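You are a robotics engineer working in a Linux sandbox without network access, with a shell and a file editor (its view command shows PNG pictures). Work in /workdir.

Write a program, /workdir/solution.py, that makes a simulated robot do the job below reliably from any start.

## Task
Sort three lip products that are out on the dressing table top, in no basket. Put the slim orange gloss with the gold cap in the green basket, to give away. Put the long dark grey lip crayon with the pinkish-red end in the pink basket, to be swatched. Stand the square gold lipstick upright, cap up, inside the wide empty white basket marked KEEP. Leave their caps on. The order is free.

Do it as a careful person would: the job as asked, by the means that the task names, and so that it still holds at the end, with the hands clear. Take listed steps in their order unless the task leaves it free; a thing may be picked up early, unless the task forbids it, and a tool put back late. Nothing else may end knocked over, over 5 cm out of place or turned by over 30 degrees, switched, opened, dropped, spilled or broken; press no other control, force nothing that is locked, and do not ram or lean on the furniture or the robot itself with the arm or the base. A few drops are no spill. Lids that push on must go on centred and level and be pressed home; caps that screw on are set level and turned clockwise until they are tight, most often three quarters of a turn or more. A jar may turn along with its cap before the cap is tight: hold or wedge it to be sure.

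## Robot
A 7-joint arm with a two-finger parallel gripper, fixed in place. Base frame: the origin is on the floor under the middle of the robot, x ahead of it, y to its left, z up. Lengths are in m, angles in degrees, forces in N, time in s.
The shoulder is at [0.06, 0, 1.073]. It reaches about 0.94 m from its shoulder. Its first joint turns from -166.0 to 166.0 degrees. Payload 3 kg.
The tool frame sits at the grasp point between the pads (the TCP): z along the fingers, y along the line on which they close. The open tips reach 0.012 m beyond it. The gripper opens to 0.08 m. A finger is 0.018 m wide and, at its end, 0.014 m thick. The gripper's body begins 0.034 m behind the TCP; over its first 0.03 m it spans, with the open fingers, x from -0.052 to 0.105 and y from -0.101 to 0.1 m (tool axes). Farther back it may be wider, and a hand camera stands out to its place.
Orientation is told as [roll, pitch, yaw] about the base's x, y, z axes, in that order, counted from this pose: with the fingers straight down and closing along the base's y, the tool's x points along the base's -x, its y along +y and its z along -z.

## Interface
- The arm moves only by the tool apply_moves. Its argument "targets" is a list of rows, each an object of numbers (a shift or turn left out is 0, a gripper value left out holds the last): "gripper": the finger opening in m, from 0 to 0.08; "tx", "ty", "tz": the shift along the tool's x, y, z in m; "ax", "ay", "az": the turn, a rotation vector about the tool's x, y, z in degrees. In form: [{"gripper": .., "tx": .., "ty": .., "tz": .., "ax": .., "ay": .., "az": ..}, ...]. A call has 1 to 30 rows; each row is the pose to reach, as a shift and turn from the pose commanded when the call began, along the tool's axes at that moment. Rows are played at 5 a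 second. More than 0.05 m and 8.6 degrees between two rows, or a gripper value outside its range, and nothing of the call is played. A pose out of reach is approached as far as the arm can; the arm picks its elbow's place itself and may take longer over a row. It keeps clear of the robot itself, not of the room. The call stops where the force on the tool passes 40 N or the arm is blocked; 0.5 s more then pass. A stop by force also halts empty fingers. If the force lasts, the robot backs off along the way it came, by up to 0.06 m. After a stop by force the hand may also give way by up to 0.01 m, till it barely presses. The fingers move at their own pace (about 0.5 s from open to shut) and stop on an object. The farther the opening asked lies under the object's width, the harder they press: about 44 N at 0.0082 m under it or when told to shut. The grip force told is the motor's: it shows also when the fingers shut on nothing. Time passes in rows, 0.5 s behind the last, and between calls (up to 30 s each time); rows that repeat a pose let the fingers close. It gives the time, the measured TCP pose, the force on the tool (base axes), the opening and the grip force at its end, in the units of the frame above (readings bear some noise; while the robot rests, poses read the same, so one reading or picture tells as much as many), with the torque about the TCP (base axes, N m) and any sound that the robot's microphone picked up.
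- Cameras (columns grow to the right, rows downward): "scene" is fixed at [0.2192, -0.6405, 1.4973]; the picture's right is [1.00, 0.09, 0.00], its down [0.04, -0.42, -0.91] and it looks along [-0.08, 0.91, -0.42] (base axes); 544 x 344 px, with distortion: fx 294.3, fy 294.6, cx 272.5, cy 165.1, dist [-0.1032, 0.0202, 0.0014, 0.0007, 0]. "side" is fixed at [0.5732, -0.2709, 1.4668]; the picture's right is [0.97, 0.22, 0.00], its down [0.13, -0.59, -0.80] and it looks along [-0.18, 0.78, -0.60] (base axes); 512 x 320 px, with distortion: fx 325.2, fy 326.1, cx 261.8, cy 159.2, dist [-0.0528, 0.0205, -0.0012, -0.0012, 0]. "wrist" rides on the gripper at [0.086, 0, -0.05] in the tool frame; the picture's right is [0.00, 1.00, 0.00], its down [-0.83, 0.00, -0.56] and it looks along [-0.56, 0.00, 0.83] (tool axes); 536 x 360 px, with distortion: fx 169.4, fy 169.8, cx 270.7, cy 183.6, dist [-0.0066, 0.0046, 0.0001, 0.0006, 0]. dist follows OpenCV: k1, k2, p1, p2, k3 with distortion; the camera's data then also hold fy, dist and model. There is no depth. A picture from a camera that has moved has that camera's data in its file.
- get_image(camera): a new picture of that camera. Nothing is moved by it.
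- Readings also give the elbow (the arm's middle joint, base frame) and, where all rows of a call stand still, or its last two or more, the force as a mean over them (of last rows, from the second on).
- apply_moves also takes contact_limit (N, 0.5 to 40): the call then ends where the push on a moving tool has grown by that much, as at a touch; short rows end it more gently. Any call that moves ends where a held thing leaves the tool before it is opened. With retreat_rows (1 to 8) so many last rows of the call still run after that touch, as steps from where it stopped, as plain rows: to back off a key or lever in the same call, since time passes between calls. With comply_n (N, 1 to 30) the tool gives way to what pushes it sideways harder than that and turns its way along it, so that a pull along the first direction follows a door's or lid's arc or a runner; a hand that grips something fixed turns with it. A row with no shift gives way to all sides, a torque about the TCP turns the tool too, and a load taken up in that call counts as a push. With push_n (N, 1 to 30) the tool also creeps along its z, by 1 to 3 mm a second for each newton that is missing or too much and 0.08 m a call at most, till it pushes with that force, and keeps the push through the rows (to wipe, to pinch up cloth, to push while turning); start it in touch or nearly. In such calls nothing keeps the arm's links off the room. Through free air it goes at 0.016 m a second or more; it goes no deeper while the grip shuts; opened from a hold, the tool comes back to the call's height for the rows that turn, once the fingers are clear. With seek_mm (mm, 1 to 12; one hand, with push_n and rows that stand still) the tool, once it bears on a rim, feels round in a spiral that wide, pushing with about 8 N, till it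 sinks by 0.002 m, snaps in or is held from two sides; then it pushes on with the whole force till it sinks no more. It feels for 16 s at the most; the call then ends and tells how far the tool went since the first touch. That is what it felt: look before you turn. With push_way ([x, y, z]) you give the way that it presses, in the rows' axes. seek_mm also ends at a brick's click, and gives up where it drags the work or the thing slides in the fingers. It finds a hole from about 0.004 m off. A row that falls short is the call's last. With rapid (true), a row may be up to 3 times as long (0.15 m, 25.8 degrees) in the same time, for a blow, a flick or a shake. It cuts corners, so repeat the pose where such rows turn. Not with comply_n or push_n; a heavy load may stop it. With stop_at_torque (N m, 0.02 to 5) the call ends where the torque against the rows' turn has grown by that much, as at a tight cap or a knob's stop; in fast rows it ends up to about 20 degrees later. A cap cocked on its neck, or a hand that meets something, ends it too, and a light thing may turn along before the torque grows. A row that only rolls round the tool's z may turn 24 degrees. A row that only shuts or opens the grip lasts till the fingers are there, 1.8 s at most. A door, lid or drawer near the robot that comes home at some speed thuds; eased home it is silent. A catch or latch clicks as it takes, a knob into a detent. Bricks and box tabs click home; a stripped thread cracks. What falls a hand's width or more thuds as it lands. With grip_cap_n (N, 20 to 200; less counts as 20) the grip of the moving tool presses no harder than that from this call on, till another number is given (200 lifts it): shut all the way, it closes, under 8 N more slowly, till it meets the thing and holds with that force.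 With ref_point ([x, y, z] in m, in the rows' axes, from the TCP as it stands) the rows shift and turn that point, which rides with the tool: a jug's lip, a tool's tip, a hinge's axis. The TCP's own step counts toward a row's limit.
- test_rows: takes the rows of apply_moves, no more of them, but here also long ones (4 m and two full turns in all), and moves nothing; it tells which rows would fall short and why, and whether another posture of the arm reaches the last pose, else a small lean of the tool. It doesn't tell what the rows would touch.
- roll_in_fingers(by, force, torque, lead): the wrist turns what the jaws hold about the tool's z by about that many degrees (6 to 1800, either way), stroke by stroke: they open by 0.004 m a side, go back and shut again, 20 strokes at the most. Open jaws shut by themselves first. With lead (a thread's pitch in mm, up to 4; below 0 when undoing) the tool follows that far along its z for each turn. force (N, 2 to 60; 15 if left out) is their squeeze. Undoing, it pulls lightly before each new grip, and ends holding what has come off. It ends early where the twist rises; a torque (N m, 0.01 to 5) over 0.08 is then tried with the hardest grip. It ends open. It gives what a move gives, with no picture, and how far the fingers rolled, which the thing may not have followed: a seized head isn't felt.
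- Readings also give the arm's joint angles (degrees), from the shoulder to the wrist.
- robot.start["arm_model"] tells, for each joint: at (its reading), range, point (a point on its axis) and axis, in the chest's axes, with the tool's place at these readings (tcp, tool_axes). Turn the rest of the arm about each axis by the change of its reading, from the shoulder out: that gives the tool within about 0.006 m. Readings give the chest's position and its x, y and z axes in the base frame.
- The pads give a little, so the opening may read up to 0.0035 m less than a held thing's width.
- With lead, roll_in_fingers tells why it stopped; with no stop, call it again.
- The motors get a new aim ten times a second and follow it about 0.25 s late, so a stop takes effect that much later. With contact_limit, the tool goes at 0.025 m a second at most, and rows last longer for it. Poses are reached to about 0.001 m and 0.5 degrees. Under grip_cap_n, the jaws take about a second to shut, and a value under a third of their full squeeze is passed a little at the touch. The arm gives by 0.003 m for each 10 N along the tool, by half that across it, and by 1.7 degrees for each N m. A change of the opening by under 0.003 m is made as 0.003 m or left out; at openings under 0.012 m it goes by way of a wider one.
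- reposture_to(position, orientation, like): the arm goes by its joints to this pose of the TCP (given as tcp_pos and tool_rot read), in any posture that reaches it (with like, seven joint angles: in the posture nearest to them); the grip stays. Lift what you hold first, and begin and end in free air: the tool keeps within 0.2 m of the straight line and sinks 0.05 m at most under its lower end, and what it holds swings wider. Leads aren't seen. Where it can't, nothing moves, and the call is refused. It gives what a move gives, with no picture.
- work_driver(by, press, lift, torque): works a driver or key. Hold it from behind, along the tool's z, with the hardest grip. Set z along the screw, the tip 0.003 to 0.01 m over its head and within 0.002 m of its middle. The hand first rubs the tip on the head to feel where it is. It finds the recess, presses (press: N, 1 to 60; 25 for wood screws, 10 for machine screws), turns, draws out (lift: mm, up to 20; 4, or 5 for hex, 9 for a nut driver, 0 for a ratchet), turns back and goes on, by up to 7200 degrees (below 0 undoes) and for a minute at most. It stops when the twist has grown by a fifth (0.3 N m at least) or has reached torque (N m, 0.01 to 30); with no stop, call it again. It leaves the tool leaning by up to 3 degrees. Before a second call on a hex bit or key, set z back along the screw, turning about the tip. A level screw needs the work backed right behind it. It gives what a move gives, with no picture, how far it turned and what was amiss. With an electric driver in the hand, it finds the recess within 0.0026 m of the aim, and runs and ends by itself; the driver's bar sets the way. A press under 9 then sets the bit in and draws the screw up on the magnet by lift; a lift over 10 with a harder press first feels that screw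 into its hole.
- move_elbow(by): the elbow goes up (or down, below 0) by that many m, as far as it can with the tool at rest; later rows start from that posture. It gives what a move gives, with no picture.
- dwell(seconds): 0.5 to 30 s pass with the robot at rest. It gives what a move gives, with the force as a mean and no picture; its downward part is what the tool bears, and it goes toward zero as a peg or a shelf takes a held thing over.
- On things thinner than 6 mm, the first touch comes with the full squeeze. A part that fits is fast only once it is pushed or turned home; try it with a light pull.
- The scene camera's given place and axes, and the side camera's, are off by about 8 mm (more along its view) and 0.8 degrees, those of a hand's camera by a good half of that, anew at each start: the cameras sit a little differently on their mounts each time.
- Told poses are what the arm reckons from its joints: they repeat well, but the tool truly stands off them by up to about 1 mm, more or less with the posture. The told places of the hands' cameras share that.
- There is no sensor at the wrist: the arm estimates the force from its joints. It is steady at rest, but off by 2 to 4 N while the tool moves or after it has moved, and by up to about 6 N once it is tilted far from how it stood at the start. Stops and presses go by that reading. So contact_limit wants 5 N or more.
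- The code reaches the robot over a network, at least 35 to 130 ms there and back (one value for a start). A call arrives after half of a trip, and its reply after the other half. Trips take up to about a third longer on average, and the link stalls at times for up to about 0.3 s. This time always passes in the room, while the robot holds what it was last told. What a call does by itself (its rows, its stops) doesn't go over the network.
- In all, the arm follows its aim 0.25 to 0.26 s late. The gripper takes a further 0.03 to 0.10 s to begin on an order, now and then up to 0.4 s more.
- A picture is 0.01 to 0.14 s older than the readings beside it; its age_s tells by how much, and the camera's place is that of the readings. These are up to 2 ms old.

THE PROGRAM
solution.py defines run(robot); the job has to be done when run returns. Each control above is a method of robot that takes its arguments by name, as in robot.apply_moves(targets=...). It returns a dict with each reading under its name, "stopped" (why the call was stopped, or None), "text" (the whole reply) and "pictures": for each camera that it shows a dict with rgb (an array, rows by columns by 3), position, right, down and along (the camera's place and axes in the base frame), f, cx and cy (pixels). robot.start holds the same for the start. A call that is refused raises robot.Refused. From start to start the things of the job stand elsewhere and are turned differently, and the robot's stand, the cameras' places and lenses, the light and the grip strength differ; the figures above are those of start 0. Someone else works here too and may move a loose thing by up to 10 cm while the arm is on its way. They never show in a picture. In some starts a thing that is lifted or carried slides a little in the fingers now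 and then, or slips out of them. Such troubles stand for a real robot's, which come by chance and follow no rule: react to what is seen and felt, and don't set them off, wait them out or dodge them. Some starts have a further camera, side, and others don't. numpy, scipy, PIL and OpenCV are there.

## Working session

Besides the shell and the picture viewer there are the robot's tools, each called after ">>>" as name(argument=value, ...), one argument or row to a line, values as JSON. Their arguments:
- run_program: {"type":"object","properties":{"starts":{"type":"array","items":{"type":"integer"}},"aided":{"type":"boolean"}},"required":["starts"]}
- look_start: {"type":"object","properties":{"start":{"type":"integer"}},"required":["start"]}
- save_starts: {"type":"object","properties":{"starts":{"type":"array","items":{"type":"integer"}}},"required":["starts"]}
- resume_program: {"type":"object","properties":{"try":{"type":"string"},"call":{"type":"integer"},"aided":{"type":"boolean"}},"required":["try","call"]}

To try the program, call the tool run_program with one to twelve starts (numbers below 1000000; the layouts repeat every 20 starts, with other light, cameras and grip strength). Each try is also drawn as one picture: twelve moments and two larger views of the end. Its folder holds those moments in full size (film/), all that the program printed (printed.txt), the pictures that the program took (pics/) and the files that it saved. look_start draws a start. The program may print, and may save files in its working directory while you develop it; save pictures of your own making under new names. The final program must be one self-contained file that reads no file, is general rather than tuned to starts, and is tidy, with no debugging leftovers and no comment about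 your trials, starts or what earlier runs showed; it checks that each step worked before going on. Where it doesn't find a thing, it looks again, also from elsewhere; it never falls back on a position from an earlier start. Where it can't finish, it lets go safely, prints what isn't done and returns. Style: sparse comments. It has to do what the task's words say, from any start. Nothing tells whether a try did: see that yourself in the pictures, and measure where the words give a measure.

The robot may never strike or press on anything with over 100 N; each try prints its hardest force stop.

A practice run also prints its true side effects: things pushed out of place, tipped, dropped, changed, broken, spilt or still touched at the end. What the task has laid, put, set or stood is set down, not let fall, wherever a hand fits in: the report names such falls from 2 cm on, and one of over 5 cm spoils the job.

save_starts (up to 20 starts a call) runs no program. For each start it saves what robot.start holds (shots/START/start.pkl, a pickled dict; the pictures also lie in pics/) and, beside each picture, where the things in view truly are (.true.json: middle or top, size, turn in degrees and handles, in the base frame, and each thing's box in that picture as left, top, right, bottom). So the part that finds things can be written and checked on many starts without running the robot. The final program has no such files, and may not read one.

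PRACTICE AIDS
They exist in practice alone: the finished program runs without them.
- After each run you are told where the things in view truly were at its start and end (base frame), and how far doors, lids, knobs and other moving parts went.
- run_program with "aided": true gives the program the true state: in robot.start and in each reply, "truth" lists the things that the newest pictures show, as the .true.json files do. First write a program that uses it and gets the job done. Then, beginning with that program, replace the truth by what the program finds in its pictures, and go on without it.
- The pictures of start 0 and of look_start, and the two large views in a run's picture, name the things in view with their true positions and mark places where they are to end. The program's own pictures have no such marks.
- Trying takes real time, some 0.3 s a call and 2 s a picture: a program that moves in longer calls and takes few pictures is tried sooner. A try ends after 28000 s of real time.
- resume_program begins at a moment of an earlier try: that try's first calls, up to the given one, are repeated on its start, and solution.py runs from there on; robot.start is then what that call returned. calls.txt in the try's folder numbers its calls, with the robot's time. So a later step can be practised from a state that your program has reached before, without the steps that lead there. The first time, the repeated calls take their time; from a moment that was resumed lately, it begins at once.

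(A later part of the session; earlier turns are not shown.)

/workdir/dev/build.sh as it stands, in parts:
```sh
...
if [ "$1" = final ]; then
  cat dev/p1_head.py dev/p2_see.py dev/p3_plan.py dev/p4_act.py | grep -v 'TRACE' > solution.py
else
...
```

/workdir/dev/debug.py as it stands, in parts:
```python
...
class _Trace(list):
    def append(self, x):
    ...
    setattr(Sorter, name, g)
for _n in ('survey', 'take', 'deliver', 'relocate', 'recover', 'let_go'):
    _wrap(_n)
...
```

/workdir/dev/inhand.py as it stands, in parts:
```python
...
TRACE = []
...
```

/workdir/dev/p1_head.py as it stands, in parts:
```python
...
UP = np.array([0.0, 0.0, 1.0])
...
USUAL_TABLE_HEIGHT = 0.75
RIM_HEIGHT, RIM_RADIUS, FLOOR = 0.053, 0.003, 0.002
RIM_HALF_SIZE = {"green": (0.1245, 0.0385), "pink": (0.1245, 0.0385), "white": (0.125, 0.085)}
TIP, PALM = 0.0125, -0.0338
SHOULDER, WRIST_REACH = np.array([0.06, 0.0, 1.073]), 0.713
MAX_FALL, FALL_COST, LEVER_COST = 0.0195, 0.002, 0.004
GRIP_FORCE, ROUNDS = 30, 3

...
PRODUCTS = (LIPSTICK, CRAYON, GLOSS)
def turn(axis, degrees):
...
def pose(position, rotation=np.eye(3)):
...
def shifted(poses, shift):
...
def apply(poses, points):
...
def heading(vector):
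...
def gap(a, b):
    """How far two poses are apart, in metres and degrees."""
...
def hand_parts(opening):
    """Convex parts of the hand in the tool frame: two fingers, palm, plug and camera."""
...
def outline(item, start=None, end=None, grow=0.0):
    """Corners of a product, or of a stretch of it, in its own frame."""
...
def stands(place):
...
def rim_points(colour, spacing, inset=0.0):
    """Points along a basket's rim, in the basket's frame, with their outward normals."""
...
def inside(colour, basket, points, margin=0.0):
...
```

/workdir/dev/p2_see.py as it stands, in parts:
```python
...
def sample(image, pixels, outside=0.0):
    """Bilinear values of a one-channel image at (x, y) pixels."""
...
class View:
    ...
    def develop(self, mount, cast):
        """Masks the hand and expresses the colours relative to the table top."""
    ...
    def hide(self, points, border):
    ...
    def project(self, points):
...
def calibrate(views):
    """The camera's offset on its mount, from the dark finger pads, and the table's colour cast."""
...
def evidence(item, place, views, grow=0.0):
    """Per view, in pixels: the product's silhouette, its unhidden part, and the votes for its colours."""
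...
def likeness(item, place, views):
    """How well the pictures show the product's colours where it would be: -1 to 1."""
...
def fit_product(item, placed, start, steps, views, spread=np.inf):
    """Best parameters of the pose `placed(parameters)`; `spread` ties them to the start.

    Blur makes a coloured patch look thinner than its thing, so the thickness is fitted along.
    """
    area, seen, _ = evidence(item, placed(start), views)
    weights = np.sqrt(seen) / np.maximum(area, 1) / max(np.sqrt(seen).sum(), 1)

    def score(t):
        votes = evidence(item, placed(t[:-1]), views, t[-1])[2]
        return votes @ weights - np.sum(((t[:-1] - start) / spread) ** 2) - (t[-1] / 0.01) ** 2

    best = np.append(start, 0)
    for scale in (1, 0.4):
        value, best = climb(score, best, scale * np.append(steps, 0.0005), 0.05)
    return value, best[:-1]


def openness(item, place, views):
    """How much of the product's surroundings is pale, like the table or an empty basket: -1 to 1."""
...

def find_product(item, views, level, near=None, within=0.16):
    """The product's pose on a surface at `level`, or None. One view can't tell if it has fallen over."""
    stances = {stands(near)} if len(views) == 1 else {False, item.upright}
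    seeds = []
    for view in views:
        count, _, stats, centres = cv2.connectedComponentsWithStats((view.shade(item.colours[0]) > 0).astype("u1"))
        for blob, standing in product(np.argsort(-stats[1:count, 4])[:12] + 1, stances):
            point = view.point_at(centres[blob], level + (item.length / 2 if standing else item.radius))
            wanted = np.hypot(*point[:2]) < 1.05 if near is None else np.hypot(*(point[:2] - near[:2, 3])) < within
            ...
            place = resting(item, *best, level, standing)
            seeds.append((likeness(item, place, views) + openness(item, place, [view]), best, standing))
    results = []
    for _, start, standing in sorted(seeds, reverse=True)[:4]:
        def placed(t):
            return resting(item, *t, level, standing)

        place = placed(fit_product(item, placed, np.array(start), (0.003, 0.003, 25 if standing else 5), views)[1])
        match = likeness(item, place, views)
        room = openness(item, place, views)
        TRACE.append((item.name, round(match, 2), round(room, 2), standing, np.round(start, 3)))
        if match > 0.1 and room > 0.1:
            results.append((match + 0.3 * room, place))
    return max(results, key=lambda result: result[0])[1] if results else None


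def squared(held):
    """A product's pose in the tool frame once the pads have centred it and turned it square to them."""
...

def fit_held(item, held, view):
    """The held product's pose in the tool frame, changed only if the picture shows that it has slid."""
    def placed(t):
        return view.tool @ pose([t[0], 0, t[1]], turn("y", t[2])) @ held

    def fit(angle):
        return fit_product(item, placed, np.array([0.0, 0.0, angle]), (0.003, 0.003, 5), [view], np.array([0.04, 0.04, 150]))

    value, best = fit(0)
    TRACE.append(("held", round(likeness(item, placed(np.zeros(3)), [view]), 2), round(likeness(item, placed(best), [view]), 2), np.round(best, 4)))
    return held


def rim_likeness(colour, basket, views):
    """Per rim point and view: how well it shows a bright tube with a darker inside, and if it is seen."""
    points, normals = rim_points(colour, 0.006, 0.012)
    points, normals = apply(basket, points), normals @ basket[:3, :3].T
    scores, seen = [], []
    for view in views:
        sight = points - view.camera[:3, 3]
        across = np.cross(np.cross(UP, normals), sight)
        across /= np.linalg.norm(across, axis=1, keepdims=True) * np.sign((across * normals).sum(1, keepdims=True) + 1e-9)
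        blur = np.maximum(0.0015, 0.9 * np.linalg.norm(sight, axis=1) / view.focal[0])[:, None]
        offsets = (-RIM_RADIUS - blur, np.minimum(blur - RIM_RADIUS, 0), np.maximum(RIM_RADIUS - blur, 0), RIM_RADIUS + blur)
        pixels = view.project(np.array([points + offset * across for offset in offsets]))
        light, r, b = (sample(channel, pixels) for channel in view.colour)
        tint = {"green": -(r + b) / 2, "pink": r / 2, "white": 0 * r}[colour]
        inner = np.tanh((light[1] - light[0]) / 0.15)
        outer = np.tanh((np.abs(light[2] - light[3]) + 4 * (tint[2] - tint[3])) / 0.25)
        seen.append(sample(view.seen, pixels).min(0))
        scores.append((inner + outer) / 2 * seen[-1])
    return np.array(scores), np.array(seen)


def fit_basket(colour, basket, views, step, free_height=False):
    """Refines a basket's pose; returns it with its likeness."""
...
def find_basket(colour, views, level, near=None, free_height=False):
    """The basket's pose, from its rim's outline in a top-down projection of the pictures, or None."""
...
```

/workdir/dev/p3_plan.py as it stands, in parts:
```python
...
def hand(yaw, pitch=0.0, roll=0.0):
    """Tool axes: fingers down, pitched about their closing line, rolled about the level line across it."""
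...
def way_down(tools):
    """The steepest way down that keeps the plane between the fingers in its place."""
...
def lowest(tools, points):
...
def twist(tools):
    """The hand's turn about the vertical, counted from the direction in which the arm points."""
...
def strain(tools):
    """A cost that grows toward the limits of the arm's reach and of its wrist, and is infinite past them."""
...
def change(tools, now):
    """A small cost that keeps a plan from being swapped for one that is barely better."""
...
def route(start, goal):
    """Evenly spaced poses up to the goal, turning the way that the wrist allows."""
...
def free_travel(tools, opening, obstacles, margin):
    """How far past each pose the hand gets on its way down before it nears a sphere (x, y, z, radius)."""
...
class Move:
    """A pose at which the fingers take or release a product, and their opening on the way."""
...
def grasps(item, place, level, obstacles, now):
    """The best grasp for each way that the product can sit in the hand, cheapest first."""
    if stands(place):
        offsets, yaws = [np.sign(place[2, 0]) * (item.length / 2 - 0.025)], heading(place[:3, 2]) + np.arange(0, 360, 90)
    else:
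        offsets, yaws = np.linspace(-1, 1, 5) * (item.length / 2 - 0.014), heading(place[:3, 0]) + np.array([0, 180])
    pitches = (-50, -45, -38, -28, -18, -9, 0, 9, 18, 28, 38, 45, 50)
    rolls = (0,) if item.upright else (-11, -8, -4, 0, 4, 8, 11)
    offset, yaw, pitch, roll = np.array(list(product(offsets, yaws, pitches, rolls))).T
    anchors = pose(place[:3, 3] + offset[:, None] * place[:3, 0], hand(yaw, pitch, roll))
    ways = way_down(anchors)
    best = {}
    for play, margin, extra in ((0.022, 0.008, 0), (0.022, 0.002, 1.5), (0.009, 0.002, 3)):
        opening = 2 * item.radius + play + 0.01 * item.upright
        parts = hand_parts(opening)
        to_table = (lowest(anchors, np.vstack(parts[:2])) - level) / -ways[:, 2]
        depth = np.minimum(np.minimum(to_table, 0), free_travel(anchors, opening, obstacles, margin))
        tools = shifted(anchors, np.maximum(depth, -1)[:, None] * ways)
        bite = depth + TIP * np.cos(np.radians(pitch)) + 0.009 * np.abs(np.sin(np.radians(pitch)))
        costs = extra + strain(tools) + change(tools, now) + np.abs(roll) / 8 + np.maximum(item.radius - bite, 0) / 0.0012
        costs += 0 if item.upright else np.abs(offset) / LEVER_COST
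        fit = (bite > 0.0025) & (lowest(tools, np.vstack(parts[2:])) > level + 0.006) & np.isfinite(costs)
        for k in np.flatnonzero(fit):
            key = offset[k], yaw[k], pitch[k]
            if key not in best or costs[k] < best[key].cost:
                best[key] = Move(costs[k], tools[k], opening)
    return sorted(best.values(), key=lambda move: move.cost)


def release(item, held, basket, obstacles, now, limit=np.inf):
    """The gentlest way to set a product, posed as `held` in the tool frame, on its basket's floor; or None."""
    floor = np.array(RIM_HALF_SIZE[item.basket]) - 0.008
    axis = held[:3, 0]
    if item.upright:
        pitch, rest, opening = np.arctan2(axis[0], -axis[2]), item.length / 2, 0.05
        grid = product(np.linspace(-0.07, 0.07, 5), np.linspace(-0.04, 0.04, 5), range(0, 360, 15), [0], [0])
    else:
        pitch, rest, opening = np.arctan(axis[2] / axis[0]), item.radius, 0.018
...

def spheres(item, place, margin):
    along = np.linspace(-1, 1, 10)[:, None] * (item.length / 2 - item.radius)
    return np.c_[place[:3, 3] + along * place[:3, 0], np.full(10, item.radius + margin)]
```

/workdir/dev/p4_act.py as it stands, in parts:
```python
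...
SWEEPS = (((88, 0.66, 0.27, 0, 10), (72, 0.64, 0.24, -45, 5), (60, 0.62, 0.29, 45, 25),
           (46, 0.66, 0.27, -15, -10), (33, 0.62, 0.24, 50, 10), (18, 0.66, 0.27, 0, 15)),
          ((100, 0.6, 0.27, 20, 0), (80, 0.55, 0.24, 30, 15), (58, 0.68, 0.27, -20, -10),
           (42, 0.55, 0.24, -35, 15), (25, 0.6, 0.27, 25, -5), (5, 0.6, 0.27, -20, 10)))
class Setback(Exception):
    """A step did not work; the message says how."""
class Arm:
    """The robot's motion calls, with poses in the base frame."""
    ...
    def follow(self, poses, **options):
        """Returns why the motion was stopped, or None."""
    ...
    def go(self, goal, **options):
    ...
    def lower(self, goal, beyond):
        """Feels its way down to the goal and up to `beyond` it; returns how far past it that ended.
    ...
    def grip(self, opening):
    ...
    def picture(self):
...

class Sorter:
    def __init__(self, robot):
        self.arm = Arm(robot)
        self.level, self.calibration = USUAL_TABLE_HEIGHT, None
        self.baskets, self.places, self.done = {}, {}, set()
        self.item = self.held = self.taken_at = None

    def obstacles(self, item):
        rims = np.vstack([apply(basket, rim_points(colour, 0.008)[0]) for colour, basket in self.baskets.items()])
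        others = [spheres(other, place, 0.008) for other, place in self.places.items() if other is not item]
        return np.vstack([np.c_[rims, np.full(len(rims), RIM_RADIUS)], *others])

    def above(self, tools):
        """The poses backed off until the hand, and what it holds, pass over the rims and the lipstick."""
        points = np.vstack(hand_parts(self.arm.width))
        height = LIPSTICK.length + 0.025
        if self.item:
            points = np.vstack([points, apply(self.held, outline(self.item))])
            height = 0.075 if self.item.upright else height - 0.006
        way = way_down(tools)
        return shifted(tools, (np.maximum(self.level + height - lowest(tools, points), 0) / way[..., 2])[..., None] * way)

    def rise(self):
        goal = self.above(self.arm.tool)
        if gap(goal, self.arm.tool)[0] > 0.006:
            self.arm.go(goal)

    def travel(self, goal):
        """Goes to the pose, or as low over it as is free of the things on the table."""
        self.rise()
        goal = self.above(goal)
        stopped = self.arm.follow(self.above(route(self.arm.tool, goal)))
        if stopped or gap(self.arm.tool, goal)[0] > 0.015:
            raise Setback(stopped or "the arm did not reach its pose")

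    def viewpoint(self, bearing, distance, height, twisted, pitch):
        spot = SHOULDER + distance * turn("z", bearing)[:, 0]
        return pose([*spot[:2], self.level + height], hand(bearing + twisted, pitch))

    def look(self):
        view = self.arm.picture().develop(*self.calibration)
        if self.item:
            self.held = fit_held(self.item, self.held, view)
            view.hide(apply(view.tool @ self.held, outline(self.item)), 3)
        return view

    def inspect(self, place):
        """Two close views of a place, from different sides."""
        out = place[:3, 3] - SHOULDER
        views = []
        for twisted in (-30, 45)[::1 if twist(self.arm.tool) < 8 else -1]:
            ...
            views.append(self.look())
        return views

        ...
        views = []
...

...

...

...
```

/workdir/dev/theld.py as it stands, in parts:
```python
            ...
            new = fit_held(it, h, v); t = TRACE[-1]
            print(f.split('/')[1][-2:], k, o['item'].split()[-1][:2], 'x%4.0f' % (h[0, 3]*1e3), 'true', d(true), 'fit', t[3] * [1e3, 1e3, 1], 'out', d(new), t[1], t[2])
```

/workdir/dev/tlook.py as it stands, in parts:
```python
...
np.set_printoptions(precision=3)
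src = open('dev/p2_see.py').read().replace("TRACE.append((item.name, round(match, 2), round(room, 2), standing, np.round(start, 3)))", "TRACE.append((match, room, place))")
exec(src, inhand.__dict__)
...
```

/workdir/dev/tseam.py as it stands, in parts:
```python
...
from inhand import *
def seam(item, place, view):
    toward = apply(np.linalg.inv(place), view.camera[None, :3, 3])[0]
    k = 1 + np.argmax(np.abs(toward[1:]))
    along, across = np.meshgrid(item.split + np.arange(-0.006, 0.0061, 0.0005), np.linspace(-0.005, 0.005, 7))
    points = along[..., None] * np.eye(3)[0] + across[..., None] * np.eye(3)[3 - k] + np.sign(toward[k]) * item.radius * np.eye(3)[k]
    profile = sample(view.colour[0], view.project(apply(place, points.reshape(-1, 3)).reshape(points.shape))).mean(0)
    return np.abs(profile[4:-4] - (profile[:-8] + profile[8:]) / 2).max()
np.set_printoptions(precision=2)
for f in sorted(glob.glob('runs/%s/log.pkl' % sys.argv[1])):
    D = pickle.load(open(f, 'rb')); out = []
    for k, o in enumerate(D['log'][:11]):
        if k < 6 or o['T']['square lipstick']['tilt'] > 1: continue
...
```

```bash
cd /workdir; python3 - <<'E'
import re
s = open('dev/p2_see.py').read()
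a, b = s.index('def fit_held'), s.index('def rim_likeness')
s = s[:a] + '''def fit_held(item, held, view):
    """The held product's pose in the tool frame, changed only if the picture shows that it has slid or swung."""
    def placed(t):
        return shifted(view.tool @ pose([t[2], 0, 0], turn("y", t[1])) @ held, -t[0] * UP)

    def votes(t):
        return evidence(item, placed(t), [view])[2, 0]

    start = max(product(np.arange(0, 0.036, 0.005) if item.upright else [0], range(-90, 91, 10), [0]), key=votes)
    best = fit_product(item, placed, np.array(start), (0.003, 5, 0.002), [view], np.array([0.05, 200, 0.02]))[1]
    before, after = (likeness(item, placed(t), [view]) for t in (np.zeros(3), best))
    TRACE.append(("held", round(before, 2), round(after, 2), np.round(best, 4)))
    return np.linalg.inv(view.tool) @ placed(best) if after > max(before + 0.3, 0.5) else held


''' + s[b:]
s = s.replace("weights = np.sqrt(seen) / np.maximum(area, 1) / max(np.sqrt(seen).sum(), 1)", "trust = np.sqrt(np.abs(seen))\n    weights = trust / np.maximum(area, 1) / max(trust.sum(), 1)")
open('dev/p2_see.py', 'w').write(s)
s = open('dev/theld.py').read().replace("t[3] * [1e3, 1e3, 1]", "t[3] * [1e3, 1, 1e3]")
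open('dev/theld.py', 'w').write(s)
E
python3 dev/theld.py '012_*'; python3 dev/theld.py '010_*' | awk '{print}' | cut -c1-120
```

```text
41 7 li x   6 true [-1.3  1.4  0.1] fit [ 0.6 -1.3  0.1] out [-0. -0. -0.] 0.85 0.9
41 11 cr x   2 true [ 1.2 -0.3 -0.1] fit [ 2.  -0.6 -0.2] out [0. 0. 0.] 0.58 0.7
41 21 gl x   2 true [-1.5  0.8  0.1] fit [ 1.  -0.8  0.1] out [0. 0. 0.] 0.15 0.13
43 7 li x   3 true [-1.  -0.7  0.3] fit [ 0.6 -0.   0. ] out [-0.  0. -0.] 0.86 0.88
43 11 cr x  -3 true [-0.2  2.6  1. ] fit [  1.7 -11.4   0.1] out [0. 0. 0.] 0.69 0.78
43 15 gl x   3 true [-1.3  0.3  0.1] fit [ 2.9 -3.1 -0.7] out [ 0.  0. -0.] -0.16 -0.13
47 7 li x  -0 true [ 1.5 23.1 -2.8] fit [24.6 -1.7 -0.7] out [-0.7 24.6 -1.7] 0.06 0.88
47 8 li x  -0 true [ 0.9 22.7 -2.5] fit [24.2 -2.2 -0.3] out [-0.1 24.2 -2.2] 0.07 0.88
47 9 li x  -0 true [ 0.8 22.7 -2.9] fit [24.  -2.3 -0.6] out [-0.5 24.  -2.3] 0.07 0.91
47 10 li x  -0 true [ 0.1 22.4 -2.3] fit [24.2 -2.1 -0.6] out [-0.4 24.2 -2.1] 0.08 0.89
47 22 gl x  -3 true [-2.4 -2.   0.1] fit [ 2.9 -1.3 -0.4] out [ 0.  0. -0.] 0.69 0.74
49 7 li x   3 true [ 4.7 24.7  0.8] fit [25.1  0.5 -0.2] out [ 3.6 24.8  0.5] 0.17 0.9
49 8 li x   3 true [ 4.9 25.   0.5] fit [27.   3.7 -0.2] out [ 0.1 27.   3.7] 0.16 0.92
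49 9 li x   3 true [ 4.  24.8  0.6] fit [27.2  3.7 -0.3] out [-0.2 27.2  3.7] 0.21 0.96
49 11 li x   9 true [ 1.8  0.9 -0.1] fit [ 2.1 -0.6  0. ] out [ 0.  0. -0.] 0.85 0.93
49 15 cr x  -2 true [-0.3  2.5  0.1] fit [  0.4 -11.2   1. ] out [ 0.  0. -0.] 0.67 0.79
49 19 gl x   3 true [-1.2  0.6  0.1] fit [ 0.8 -1.4 -0.2] out [ 0.  0. -0.] -0.17 -0.19
50 7 li x   5 true [ 0.8 -0.4 -0.1] fit [ 0.5 -1.2  0.3] out [0. 0. 0.] 0.91 0.94
50 13 gl x   2 true [ 0.8  0.6 -0.8] fit [12.5 19.8  1.1] out [ 0. -0.  0.] -0.51 -0.39
50 17 cr x  43 true [ 1.7 -0.2 -0.5] fit [-2.6 -2.6  1.8] out [0. 0. 0.] 0.82 0.87
58 7 li x   3 true [-0.  -0.8  0.2] fit [ 0.3 -0.2 -0. ] out [ 0.  0. -0.] 0.92 0.93
58 11 cr x   2 true [ 1.1 -0.3  0.2] fit [0.8 0.5 0.8] out [0. 0. 0.] 0.82 0.86
58 18 gl x  -2 true [ 0.5 -1.1 -2.2] fit [  8.  -12.   -0.6] out [ 0.  0. -0.] 0.57 0.67
41 10 li x   5 true [ 7.  -1.6 -0.1] fit [ 1.9 12.6  0.3] out [ 0.  0. -0.] 0.94 0.86
41 14 cr x -46 true [ 2.2 -0.3  0.1] fit [0.7 0.3 0.3] out [0. 0. 0.] 0.85 0.9
41 18 gl x -31 true [ 1.4 -1.2  0.3] fit [ 2.  14.   0.3] out [ 0.4  2.  14. ] -0.03 0.69
42 7 li x   6 true [ 3.2 -0.2  0.1] fit [-0.3 -0.4  0.2] out [-0. -0. -0.] 0.98 0.99
42 11 cr x -45 true [ 1.1  1.2 -0.2] fit [-0.2  3.3  0.3] out [0. 0. 0.] 0.48 0.62
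42 15 gl x  34 true [-1.3 -0.4 -1.2] fit [  2.4 -11.2  -1. ] out [ 0. -0. -0.] 0.52 0.71
43 7 li x   3 true [ 1.5 -1.3  0.1] fit [ 1.2  1.5 -0. ] out [ 0.  0. -0.] 0.88 0.93
43 14 cr x -45 true [ 2.9 -0.5 -0.2] fit [1.6 1.7 0.2] out [-0.  0.  0.] 0.42 0.58
43 18 gl x  32 true [ 7.8  1.9 -6.9] fit [ 5.5  7.8 -0. ] out [0. 0. 0.] 0.56 0.65
44 7 li x   3 true [ 3.4 -0.9 -0.2] fit [1.3 2.5 0. ] out [-0.  0.  0.] 0.87 0.93
44 11 cr x -46 true [ 3.6 -2.   0.1] fit [1.  1.7 0.4] out [ 0.  0. -0.] 0.53 0.68
44 15 gl x -32 true [-2.4 -0.1  0.5] fit [ 0.6 10.9 -0.3] out [0. 0. 0.] -0.47 -0.14
45 7 li x   3 true [1.3 0.2 0. ] fit [ 4.1 -4.2  0.3] out [ 0.  0. -0.] 0.84 0.99
45 11 cr x -45 true [ 2. -1.  0.] fit [1.3 3.2 0.3] out [ 0.  0. -0.] 0.5 0.72
45 15 gl x  34 true [-0.2  0.7  0.1] fit [ 2.8 -0.2 -1.1] out [0. 0. 0.] 0.75 0.84
46 7 li x  -0 true [ 1.5  0.8 -0.2] fit [ 2.2 -0.8 -0.1] out [ 0.  0. -0.] 0.84 0.94
46 11 cr x -45 true [ 1.6 -1.5  0.1] fit [0.4 0.9 0.1] out [-0.  0.  0.] 0.7 0.76
46 15 gl x  32 true [-0.3 -1.  -0.7] fit [ 3.  -7.6  0.9] out [0. 0. 0.] 0.71 0.87
47 7 li x  -0 true [ 2.6 -1.  -0.1] fit [0.8 1.6 0.1] out [ 0.  0. -0.] 0.89 0.92
47 11 cr x -46 true [ 3.5 -1.1  0.1] fit [0.9 6.5 0.9] out [ 0.  0. -0.] 0.11 0.26
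47 15 gl x  32 true [-0.9 -1.5 -0.8] fit [ 4.3 -6.5  0.3] out [ 0.  0. -0.] 0.73 0.9
47 21 gl x  31 true [-3.  -2.1 -0.3] fit [  2.5 -12.6   0.3] out [-0.  0. -0.] 0.65 0.91
48 7 li x   6 true [ 6.7 -4.7 -0.1] fit [-1.5  8.7 -0. ] out [0. 0. 0.] 0.98 0.93
48 11 cr x -45 true [ 3.6 -1.6  0.7] fit [1.3 1.6 0.6] out [-0.  0.  0.] 0.43 0.62
48 15 gl x -31 true [-0.1  0.2 -0.2] fit [ 2.4 10.6 -0.1] out [ 0.  0. -0.] -0.14 0.41
49 10 li x   3 true [2.5 1.3 0.2] fit [ 2.6  0.6 -0.1] out [ 0.  0. -0.] 0.85 0.94
49 20 gl x -31 true [-1.8  0.5  0.3] fit [ 0.7 16.9 -0.1] out [ 0. -0. -0.] -0.48 -0.13
49 24 cr x -45 true [ 2.2 14.6 90.5] fit [ 8.2 27.   1.9] out [ 1.4  8.1 27. ] -0.34 0.91
49 25 cr x -45 true [ 1.8 13.9 90.3] fit [13.9 89.1  1.8] out [ 1.9 13.9 89.1] -0.37 0.65
49 26 cr x -45 true [ 1.6 14.1 90. ] fit [13.9 89.1  1.8] out [ 1.8 13.9 89.1] 0.02 0.73
49 27 cr x -45 true [ 0.8 14.6 90.5] fit [15.  89.2  2.3] out [ 1.3 14.9 89.2] -0.23 0.78
49 28 cr x -45 true [ 1.  14.4 90.2] fit [14.2 89.   1.8] out [ 1.8 14.2 89. ] -0.11 0.73
49 29 cr x -45 true [ 1.4 14.6 90.5] fit [13.9 89.3  1.7] out [ 1.7 13.9 89.3] -0.37 0.66
49 30 cr x -45 true [ 0.2 14.7 92.8] fit [ 9.2 86.   3.9] out [-0.  0.  0.] -0.35 0.37
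50 10 li x   6 true [ 1.1 -1.2  0.1] fit [ 1.1 -2.   0.1] out [0. 0. 0.] 0.95 0.99
50 14 cr x  42 true [ 1.9 -0.6 -0.4] fit [-2.  -2.4  1.3] out [ 0.  0. -0.] 0.83 0.89
50 21 gl x -32 true [-0.2 -0.4 -0.1] fit [ 2.6 18.6 -0.2] out [ 0.  0. -0.] -0.78 -0.68
54 7 li x   0 true [ 1.9 -2.6  0.1] fit [-1.7  1.5 -0.1] out [-0.  0.  0.] 0.98 0.95
54 11 cr x  42 true [ 0.6 -1.  -0.4] fit [-3.6  0.5  1.8] out [ 0. -0. -0.] 0.84 0.82
54 15 gl x  31 true [-1.8 -1.2 -0.7] fit [  2.3 -12.6   1.9] out [0. 0. 0.] 0.72 0.87
58 7 li x   3 true [ 2.6 -1.   0.4] fit [ 0.9  0.9 -0. ] out [0. 0. 0.] 0.92 0.94
58 11 cr x -45 true [ 2.9 -1.4  0.1] fit [0.9 0.7 0.1] out [0. 0. 0.] 0.78 0.86
58 18 gl x -32 true [-1.4 -6.  16.1] fit [ 1.9 22.3 -0.1] out [0. 0. 0.] -0.34 0.34
```

```bash
cd /workdir; cp -r dev dev_bak1; python3 - <<'E'
def sub(s, a, b):
    assert s.count(a) == 1, (s.count(a), a)
    return s.replace(a, b)

s = open('dev/p1_head.py').read()
s = sub(s, '''MAX_FALL, FALL_COST, LEVER_COST = 0.0195, 0.002, 0.004
GRIP_FORCE, ROUNDS = 30, 3''', '''GENTLE_FALL, MAX_FALL = 0.019, 0.04
TRAVEL_HEIGHT, GRIP_FORCE, TRIES = 0.11, 30, 9''')
open('dev/p1_head.py', 'w').write(s)

s = open('dev/p2_see.py').read()
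s = sub(s, '''def find_product(''', '''def seam(item, place, view):
    """How clearly a thin line crosses a square product where its cap would begin."""
    toward = apply(np.linalg.inv(place), view.camera[None, :3, 3])[0]
    face = 1 + np.argmax(np.abs(toward[1:]))
    points = np.full((7, 25, 3), np.sign(toward[face]) * item.radius)
    points[..., 0], points[..., 3 - face] = np.meshgrid(item.split + np.linspace(-0.006, 0.006, 25), np.linspace(-0.005, 0.005, 7))
    profile = sample(view.colour[0], view.project(apply(place, points))).mean(0)
    return np.abs(profile[4:-4] - (profile[:-8] + profile[8:]) / 2).max()


def find_product(''')
s = sub(s, '''        match = likeness(item, place, views)
        room = openness(item, place, views)
''', '''        if item.upright and not standing:
            place = max((place, place @ pose([0, 0, 0], turn("z", 180))), key=lambda way: sum(seam(item, way, view) for view in views))
            TRACE.append(("seam", [[round(float(seam(item, way, view)), 3) for view in views] for way in (place, place @ pose([0, 0, 0], turn("z", 180)))]))
        match, room = likeness(item, place, views), openness(item, place, views)
''')
s = sub(s, "if match > 0.1 and room > 0.1:", "if min(match, room) > 0.1 and match + room > 0.8:")
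s = sub(s, '''    return np.linalg.inv(view.tool) @ placed(best) if after > max(before + 0.3, 0.5) else held
''', '''    clearly = after > max(before + 0.3, 0.5) and (item.upright or abs(best[1]) > 25)
    return np.linalg.inv(view.tool) @ placed(best) if clearly else held
''')
open('dev/p2_see.py', 'w').write(s)

s = open('dev/p3_plan.py').read()
s = sub(s, '''    ways = way_down(anchors)
    best = {}
''', '''    ways = way_down(anchors)
    obstacles = np.vstack([obstacles, spheres(item, place, 0.001)])
    best = {}
''')
s = sub(s, "bite = depth + TIP * np.cos(np.radians(pitch)) + 0.009 * np.abs(np.sin(np.radians(pitch)))", "bite = depth + TIP * np.cos(np.radians(pitch)) + 0.0045 * np.abs(np.sin(np.radians(pitch)))")
s = sub(s, "costs += 0 if item.upright else np.abs(offset) / LEVER_COST", "costs += 0 if stands(place) else np.abs(offset) / 0.004")
s = sub(s, "fit = (bite > 0.0025) & (", "fit = (bite > (-0.003 if item.upright else 0.0015)) & (")
a, b = s.index('def release('), s.index('def spheres(')
s = s[:a] + '''def upright_pitch(held):
    return np.degrees(np.arctan2(held[0, 0], -held[2, 0]))


def fall_cost(fall):
    return np.where(fall < MAX_FALL, fall / 0.002 + np.maximum(fall - GENTLE_FALL, 0) / 0.0004, np.inf)


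def release(item, held, basket, obstacles, now, limit=np.inf):
    """The gentlest way to set a product, posed as `held` in the tool frame, on its basket's floor; or None."""
    floor = np.array(RIM_HALF_SIZE[item.basket]) - 0.008
    if item.upright:
        pitch, rest, opening = upright_pitch(held), item.length / 2, 0.05
        grid = product(np.linspace(-0.08, 0.08, 7), np.linspace(-0.04, 0.04, 5), range(0, 360, 15), [0], [0])
    else:
        pitch, rest, opening = upright_pitch(held) % 180 - 90, item.radius, 0.018
        spots = np.linspace(-1, 1, 7) * (floor[0] - item.length / 2 - 0.014)
        grid = product(spots, [0], (0, 180), (-42, -30, *range(-21, 22, 3), 30, 42), (-13, -11, -9, -7, -4, 0, 4, 7, 9, 11, 13))
    x, y, yaw, slope, roll = np.array(list(grid)).T
    tools = pose([0, 0, 0], hand(yaw, pitch + slope, roll))
    middle, ways = (tools @ held)[:, :3, 3], way_down(tools)
    z = FLOOR - lowest(tools @ held, outline(item))
    y = y - item.upright * middle[:, 1] + (z - RIM_HEIGHT) * ways[:, 1] / ways[:, 2]
    tools = shifted(tools, np.c_[x - middle[:, 0], y, z])
    within = (np.abs(apply(tools @ held, outline(item))[..., :2]) < floor - 0.008).all((1, 2))
    within &= lowest(tools, np.vstack(hand_parts(opening)[2:])) > FLOOR + 0.008
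    fall = z + middle[:, 2] - FLOOR - rest
    costs = strain(basket @ tools) + change(basket @ tools, now) + np.abs(roll) / 5 + (x / 0.1) ** 2 + item.upright * (y / 0.07) ** 2
    usable = np.flatnonzero(within & (costs + fall_cost(fall) < limit))
    if not len(usable):
        return None
    tools = basket @ tools[usable]
    lift = np.maximum(-free_travel(tools, opening, obstacles, 0.008 if item.upright else 0.0015), 0)
    costs = np.where(item.upright & (lift > 0.001), np.inf, costs[usable] + fall_cost(fall[usable] + lift) + lift / 0.006)
    k = costs.argmin()
    return Move(costs[k], shifted(tools[k], -lift[k] * way_down(tools[k])), opening) if costs[k] < limit else None


def plan(item, place, basket, level, obstacles, now):
    """The grasp that, together with the release that it allows, costs least; or None."""
    best, limit = None, np.inf
    for grasp in grasps(item, place, level, obstacles, now):
        if grasp.cost >= limit:
            break
        move = release(item, np.linalg.inv(grasp.tool) @ place, basket, obstacles, now, limit - grasp.cost)
        if move is not None:
            best, limit = grasp, grasp.cost + move.cost
    return best


def set_down(item, held, spot, yaw, standing):
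    """The tool pose that puts a held product on a spot of the table, standing or else as low as it can lie."""
    tools = pose([0, 0, 0], hand(yaw, [upright_pitch(held)] if standing else np.arange(-45, 46)))
    heights = -np.minimum(lowest(tools @ held, outline(item)), lowest(tools, np.vstack(hand_parts(0)[2:])) - 0.008)
    middles = (tools @ held)[:, :3, 3]
    k = np.argmin(heights + middles[:, 2])
    return shifted(tools[k], spot + [-middles[k, 0], -middles[k, 1], heights[k]])


''' + s[b:]
open('dev/p3_plan.py', 'w').write(s)

s = open('dev/p4_act.py').read()
a = s.index('class Sorter:')
s = s[:a] + '''class Sorter:
    def __init__(self, robot):
        self.arm = Arm(robot)
        self.level, self.calibration = USUAL_TABLE_HEIGHT, None
        self.baskets, self.places, self.homes, self.done = {}, {}, {}, set()
        self.item = self.held = self.origin = None

    def obstacles(self, item):
        rims = np.vstack([apply(basket, rim_points(colour, 0.008)[0]) for colour, basket in self.baskets.items()])
        others = [spheres(other, place, 0.008) for other, place in self.places.items() if other is not item]
        return np.vstack([np.c_[rims, np.full(len(rims), RIM_RADIUS)], *others])

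    def above(self, tools):
        """The poses backed off until the hand passes over the baskets, and so does its load if it slides or swings."""
        load = apply(self.held, outline(self.item)) if self.item else np.zeros((1, 3))
        lack = np.maximum(TRAVEL_HEIGHT - lowest(tools, np.vstack([load, *hand_parts(self.arm.width)])),
                          RIM_HEIGHT + 0.012 + np.linalg.norm(load, axis=1).max() - tools[..., 2, 3])
        way = way_down(tools)
        return shifted(tools, (np.maximum(self.level + lack, 0) / way[..., 2])[..., None] * way)

    def rise(self):
        goal = self.above(self.arm.tool)
        if gap(goal, self.arm.tool)[0] > 0.006:
            self.arm.go(goal)

    def travel(self, goal):
        """Goes to the pose, or as low over it as is free of the things on the table."""
        self.rise()
        goal = self.above(goal)
        stopped = self.arm.follow(self.above(route(self.arm.tool, goal)))
        if stopped or gap(self.arm.tool, goal)[0] > 0.015:
            raise Setback(stopped or "the arm did not reach its pose")

    def viewpoint(self, bearing, distance, height, twisted, pitch):
        spot = SHOULDER + distance * turn("z", bearing)[:, 0]
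        return pose([*spot[:2], self.level + height], hand(bearing + twisted, pitch))

    def look(self):
        view = self.arm.picture().develop(*self.calibration)
        if self.item:
            self.held = fit_held(self.item, self.held, view)
            view.hide(apply(view.tool @ self.held, outline(self.item)), 3)
        return view

    def inspect(self, place):
        """Two close views of a place, from different sides."""
        out = place[:3, 3] - SHOULDER
        views = []
        for twisted in (-30, 45)[::1 if twist(self.arm.tool) < 8 else -1]:
            self.travel(self.viewpoint(heading(out), min(np.hypot(*out[:2]), 0.74), 0.16, twisted, 0))
            views.append(self.look())
        return views

    def sweep(self, viewpoints):
        self.rise()
        self.arm.grip(0.08)
        views = []
        for viewpoint in viewpoints[::1 if heading(self.arm.tool[:3, 3]) > 45 else -1]:
            self.travel(self.viewpoint(*viewpoint))
            views.append(self.arm.picture())
        self.calibration = self.calibration or calibrate(views)
        return [view.develop(*self.calibration) for view in views]

    def survey(self):
        """Finds the table's height, and the baskets and products that are not yet known."""
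        for viewpoints in SWEEPS:
            first = self.calibration is None
            views = self.sweep(viewpoints)
            for colour in [colour for colour in RIM_HALF_SIZE if colour not in self.baskets]:
                basket = find_basket(colour, views, self.level, free_height=first)
                if basket is not None:
                    self.baskets[colour] = basket
            if first and self.baskets:
                self.set_level(np.mean([basket[2, 3] for basket in self.baskets.values()]))
            for item in [item for item in PRODUCTS if item not in self.places]:
                place = find_product(item, views, self.level)
                if place is not None:
                    self.places[item] = place
                    self.homes.setdefault(item, place[:2, 3].copy())
            if len(self.baskets) == len(RIM_HALF_SIZE) and len(self.places) == len(PRODUCTS):
                return

    def set_level(self, level):
        for place in self.places.values():
            place[2, 3] += level - self.level
        for basket in self.baskets.values():
            basket[2, 3] = level
        self.level = level

    def relocate(self, item):
        """Looks for a product around where it was last, and returns the views; forgets its place if it is gone."""
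        near = self.places.pop(item)
        self.rise()
        self.arm.grip(0.08)
        views = self.inspect(near)
        place = find_product(item, views, self.level, near, 0.22)
        if place is None:
            raise Setback("it is not where it was")
        self.places[item] = place
        return views

    def confirm_basket(self, colour, views):
        """Updates a basket's pose from close views; returns whether it still stood where it was."""
        basket, match = fit_basket(colour, self.baskets[colour], views, 0.002)
        TRACE.append(("confirm", colour, round(match, 2), np.round(gap(basket, self.baskets[colour]), 4)))
        if match > 0.3 and gap(basket, self.baskets[colour])[0] < 0.015:
            self.baskets[colour] = basket
            return True
        basket = find_basket(colour, self.inspect(basket), self.level, basket[:3, 3])
        if basket is None:
            raise Setback(f"the {colour} basket is not where it was")
        self.baskets[colour] = basket
        return False

    def choose_grasp(self, item):
        """A grasp that suits the delivery; for a fallen lipstick that has none, one to shift it with."""
        place, obstacles = self.places[item], self.obstacles(item)
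        grasp = plan(item, place, self.baskets[item.basket], self.level, obstacles, self.arm.tool)
        if grasp is None and item.upright and not stands(place):
            grasp = next(iter(grasps(item, place, self.level, obstacles, self.arm.tool)), None)
        if grasp is None:
            raise Setback("there is no room for the hand")
        return grasp

    def aim(self, item):
        """Hovers over the product until a picture confirms the planned grasp."""
        looked = False
        for tries in range(7):
            place, grasp = self.places[item], self.choose_grasp(item)
            distance, angle = gap(self.above(grasp.tool), self.arm.tool)
            if abs(self.arm.width - grasp.opening) > 0.003:
                self.arm.grip(grasp.opening)
            if looked and distance < 0.012 + 0.004 * tries and angle < 12 + 3 * tries:
                return grasp
            self.travel(grasp.tool)
            view = self.look()
            seen = find_product(item, [view], self.level, place)
            looked = seen is not None and gap(seen, place)[0] < 0.012
            if not looked:
                self.relocate(item)
                continue
            # A square post's turn shows poorly in a single view.
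            self.places[item] = pose(seen[:3, 3], (place if stands(place) else seen)[:3, :3])
            for colour, basket in list(self.baskets.items()):
                if looked and colour != "white" and inside(colour, basket, place[:3, 3], -0.1).all():
                    looked = self.confirm_basket(colour, [view])
        raise Setback("its place stays uncertain")

    def take(self, item):
        grasp = self.aim(item)
        self.arm.go(self.above(grasp.tool))
        past = self.arm.lower(grasp.tool, 0 if stands(self.places[item]) else 0.006)
        if past < -0.006:
            raise Setback("the hand met something on its way down")
        if grasp.cost < 3 and not item.upright and past < 0.005:
            self.set_level(lowest(self.arm.tool, np.vstack(hand_parts(grasp.opening)[:2])))
        self.arm.grip(0)
        if not self.holds(item):
            self.arm.grip(grasp.opening)
            raise Setback("the fingers did not close squarely on it")
        self.item, self.origin = item, (self.places.pop(item), heading(self.arm.tool[:3, 1]) - 90)
        self.held = squared(np.linalg.inv(self.arm.tool) @ self.origin[0])

    def holds(self, item):
        return -0.005 < self.arm.width - 2 * item.radius < 0.0015

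    def deliver(self, item):
        """Carries the held product over its basket, checks both, and sets it down."""
        looked = False
        for tries in range(7):
            move = release(item, self.held, self.baskets[item.basket], self.obstacles(item), self.arm.tool)
            if move is None:
                raise Setback("as it is held, it can't be set down in its basket")
            distance, angle = gap(self.above(move.tool), self.arm.tool)
            if looked and distance < 0.012 + 0.004 * tries and angle < 8 + 3 * tries:
                break
            self.travel(move.tool)
            looked = self.confirm_basket(item.basket, [self.look()])
        else:
            raise Setback("its basket's place stays uncertain")
        self.arm.go(self.above(move.tool))
        past = self.arm.lower(move.tool, 0.012 if item.upright else 0)
        if not self.holds(item):
            raise Setback("it slipped out")
        if past < (-0.038 if item.upright else -0.008):
            raise Setback("the hand met something on its way down")
        self.let_go(0.05 if item.upright else self.arm.width + 0.0038)

    def let_go(self, opening):
        self.places[self.item] = self.arm.tool @ self.held
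        self.item = None
        self.arm.grip(opening)
        self.rise()

    def put_back(self):
        """Lowers the held product onto the table; a fallen lipstick is laid where the hand can stand it up."""
        item, (place, yaw) = self.item, self.origin
        tool = set_down(item, self.held, np.append(place[:2, 3], self.level), yaw, stands(place))
        if item.upright and not stands(place):
            obstacles = self.obstacles(item)

            def cost(tool):
                grasp = plan(item, tool @ self.held, self.baskets[item.basket], self.level, obstacles, tool)
                blocked = grasp is None or free_travel(tool[None], 0.04, obstacles, 0.004)[0] < 0
                return strain(tool) + (1000 if blocked else grasp.cost)

            spot = np.append(self.homes[item], self.level)
            tool = min((set_down(item, self.held, spot, yaw, False) for yaw in range(0, 360, 20)), key=cost)
        with suppress(Setback):
            self.travel(tool)
        if self.holds(item):
            self.arm.lower(shifted(self.arm.tool, (tool[2, 3] - self.arm.tool[2, 3]) * UP), 0.008)

    def is_sorted(self, item):
        if item not in self.places or item.basket not in self.baskets:
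            return False
        place = self.places[item]
        return inside(item.basket, self.baskets[item.basket], place[:3, 3]).all() and stands(place) == item.upright

    def sort(self, item):
        if item not in self.places or item.basket not in self.baskets:
            self.survey()
        if item not in self.places or item.basket not in self.baskets:
            raise Setback("it or its basket is nowhere to be seen")
        if not self.is_sorted(item):
            self.take(item)
            self.deliver(item)
        self.confirm_basket(item.basket, self.relocate(item))
        if not self.is_sorted(item):
            raise Setback("it did not end up as it should")
        self.done.add(item)

    def recover(self, item):
        """Leaves the hand empty and clear, and forgets what the setback has put in doubt."""
        self.done.clear()
        if self.item is None:
            self.baskets.clear()
            self.places.pop(item, None)
            self.rise()
            return
        if self.holds(item):
            self.put_back()
        self.let_go(self.arm.width + 0.012)
        self.relocate(item)


def run(robot):
    sorter, setbacks = Sorter(robot), {item: [] for item in PRODUCTS}
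    while pending := [item for item in PRODUCTS if item not in sorter.done and len(setbacks[item]) < TRIES]:
        item = min(pending, key=lambda item: (sorter.is_sorted(item), len(setbacks[item]) // 3))
        try:
            sorter.sort(item)
        except Setback as setback:
            setbacks[item].append(setback)
            print(f"The {item.name}: {setback}.")
            with suppress(Setback):
                sorter.recover(item)
    with suppress(Setback):
        sorter.travel(sorter.viewpoint(45, 0.5, 0.3, 0, 0))
    for item in PRODUCTS:
        if item not in sorter.done:
            print(f"Not done: the {item.name} is not in the {item.basket} basket as asked ({setbacks[item][-1]}).")
'''
open('dev/p4_act.py', 'w').write(s)
E
sed -i "s/'recover', 'let_go')/'recover', 'let_go', 'put_back')/" dev/debug.py
dev/build.sh dev; python3 dev/tplan.py 0 1 3 8 10 13 14 15 16 18 | cut -c1-200
```

```text
1027 solution.py
 0 lipstick G 0.8 tw  78 p  -9 r   0 z0.8110 o0.052 s 0.018 | R 1.0 tw  22 p  -9 r   0 z0.8130 fall 0.0000 slope  90 at [ 0.027 -0.02 ] 0.2s
 0 crayon   G 12.2 tw -20 p -28 r  -4 z0.7683 o0.036 s-0.024 | R 8.5 tw  27 p -16 r   0 z0.7876 fall 0.0126 slope -12 at [-0.042  0.   ] 1.6s
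 0 gloss    G 2.4 tw -29 p -18 r   0 z0.7647 o0.037 s-0.000 | R 9.8 tw  -8 p   0 r   0 z0.7836 fall 0.0173 slope -18 at [0. 0.] 3.4s
 1 lipstick G 1.0 tw  79 p -18 r   0 z0.8110 o0.052 s 0.018 | R 1.5 tw   7 p -18 r   0 z0.8130 fall 0.0000 slope  90 at [ 0.027 -0.04 ] 0.2s
 1 crayon   G 2.3 tw -18 p -18 r   0 z0.7647 o0.036 s-0.000 | R 10.4 tw 129 p   0 r   0 z0.7848 fall 0.0185 slope -18 at [0.028 0.   ] 1.5s
 1 gloss    G 6.3 tw -28 p -18 r   4 z0.7669 o0.037 s-0.000 | R 8.3 tw   3 p   0 r   0 z0.7836 fall 0.0151 slope -18 at [0. 0.] 3.0s
 3 lipstick G 0.8 tw  78 p  -9 r   0 z0.8110 o0.052 s 0.018 | R 0.9 tw  22 p  -9 r   0 z0.8130 fall 0.0000 slope  90 at [ 0.027 -0.02 ] 0.2s
 3 crayon   G 2.3 tw -19 p  18 r   0 z0.7647 o0.036 s 0.000 | R 10.4 tw  95 p   3 r   0 z0.7841 fall 0.0177 slope  15 at [-0.  0.] 2.4s
 3 gloss    G 6.3 tw -29 p -18 r   4 z0.7669 o0.037 s 0.000 | R 8.6 tw 100 p   0 r   0 z0.7836 fall 0.0151 slope -18 at [-0.035  0.   ] 2.8s
 8 lipstick G 1.0 tw  84 p -18 r   0 z0.8110 o0.052 s 0.018 | R 1.4 tw   9 p -18 r   0 z0.8130 fall 0.0000 slope  90 at [-0.   -0.04] 0.3s
 8 crayon   G 1.5 tw -14 p   9 r   0 z0.7638 o0.036 s 0.000 | R 11.9 tw  28 p  -6 r   0 z0.7847 fall 0.0191 slope  15 at [-0.042  0.   ] 1.3s
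 8 gloss    G 2.4 tw -24 p -18 r   0 z0.7647 o0.037 s-0.000 | R 9.9 tw 111 p   0 r   0 z0.7836 fall 0.0173 slope -18 at [-0.  0.] 4.3s
10 lipstick G 1.0 tw  79 p -18 r   0 z0.8110 o0.052 s 0.018 | R 1.5 tw   7 p -18 r   0 z0.8130 fall 0.0000 slope  90 at [ 0.027 -0.04 ] 0.4s
10 crayon   G 14.6 tw 161 p  18 r   0 z0.7647 o0.036 s-0.047 | R 13.1 tw  95 p   3 r -11 z0.7937 fall 0.0155 slope -15 at [-0.041  0.006] 1.7s
10 gloss    G 2.4 tw -28 p -18 r   0 z0.7647 o0.037 s 0.000 | R 9.7 tw  36 p   0 r   0 z0.7836 fall 0.0173 slope -18 at [ 0.018 -0.   ] 1.9s
13 lipstick G 0.8 tw  78 p  -9 r   0 z0.8110 o0.052 s 0.018 | R 1.0 tw  22 p  -9 r   0 z0.8130 fall 0.0000 slope  90 at [ 0.027 -0.02 ] 0.1s
13 crayon   G 12.2 tw -20 p -28 r  -4 z0.7683 o0.036 s-0.024 | R 8.5 tw  38 p -16 r   0 z0.7876 fall 0.0126 slope -12 at [-0.041  0.   ] 1.3s
13 gloss    G 2.4 tw -29 p -18 r   0 z0.7647 o0.037 s-0.000 | R 9.7 tw  70 p   0 r   0 z0.7836 fall 0.0173 slope -18 at [-0. -0.] 3.6s
14 lipstick G 0.7 tw  77 p   0 r   0 z0.8112 o0.052 s 0.018 | R 0.7 tw  49 p   0 r   0 z0.8132 fall 0.0000 slope  90 at [-0.   -0.02] 0.3s
14 crayon   G 8.2 tw -22 p -18 r   0 z0.7647 o0.036 s-0.024 | R 17.7 tw  93 p   0 r -11 z0.7932 fall 0.0199 slope -18 at [ 0.028 -0.005] 2.1s
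14 gloss    G 2.4 tw -31 p  18 r   0 z0.7647 o0.037 s 0.000 | R 9.7 tw  30 p   0 r   0 z0.7836 fall 0.0173 slope  18 at [0. 0.] 2.5s
15 lipstick G 0.7 tw  82 p   0 r   0 z0.8112 o0.052 s 0.018 | R 0.6 tw  38 p   0 r   0 z0.8132 fall 0.0000 slope  90 at [-0. -0.] 0.2s
15 crayon   G 2.3 tw -17 p -18 r   0 z0.7647 o0.036 s 0.000 | R 9.8 tw  70 p  -3 r   0 z0.7841 fall 0.0177 slope -15 at [-0.  0.] 1.4s
15 gloss    G 8.7 tw -27 p  18 r   8 z0.7690 o0.037 s 0.000 | R 7.4 tw  50 p   3 r   0 z0.7840 fall 0.0133 slope  15 at [-0.018 -0.   ] 1.6s
16 lipstick G 0.7 tw  82 p   0 r   0 z0.8112 o0.052 s 0.018 | R 0.6 tw  38 p   0 r   0 z0.8132 fall 0.0000 slope  90 at [-0. -0.] 0.2s
16 crayon   G 1.5 tw -17 p   9 r   0 z0.7638 o0.036 s-0.000 | R 10.9 tw   4 p  -6 r   0 z0.7845 fall 0.0190 slope  15 at [-0.028 -0.   ] 1.8s
16 gloss    G 2.4 tw -28 p -18 r   0 z0.7647 o0.037 s-0.000 | R 9.8 tw  93 p   0 r   0 z0.7836 fall 0.0173 slope -18 at [0. 0.] 5.1s
18 lipstick G 0.8 tw  88 p  -9 r   0 z0.8110 o0.052 s 0.018 | R 0.8 tw  27 p  -9 r   0 z0.8130 fall 0.0000 slope  90 at [ 0.   -0.02] 0.1s
18 crayon   G 2.3 tw -11 p -18 r   0 z0.7647 o0.036 s-0.000 | R 10.1 tw -30 p  -3 r   0 z0.7841 fall 0.0177 slope -15 at [0. 0.] 2.3s
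18 gloss    G 10.1 tw -22 p   9 r  11 z0.7685 o0.024 s-0.000 | R 8.8 tw  56 p  -9 r   0 z0.7855 fall 0.0153 slope  18 at [0.053 0.   ] 0.6s
```

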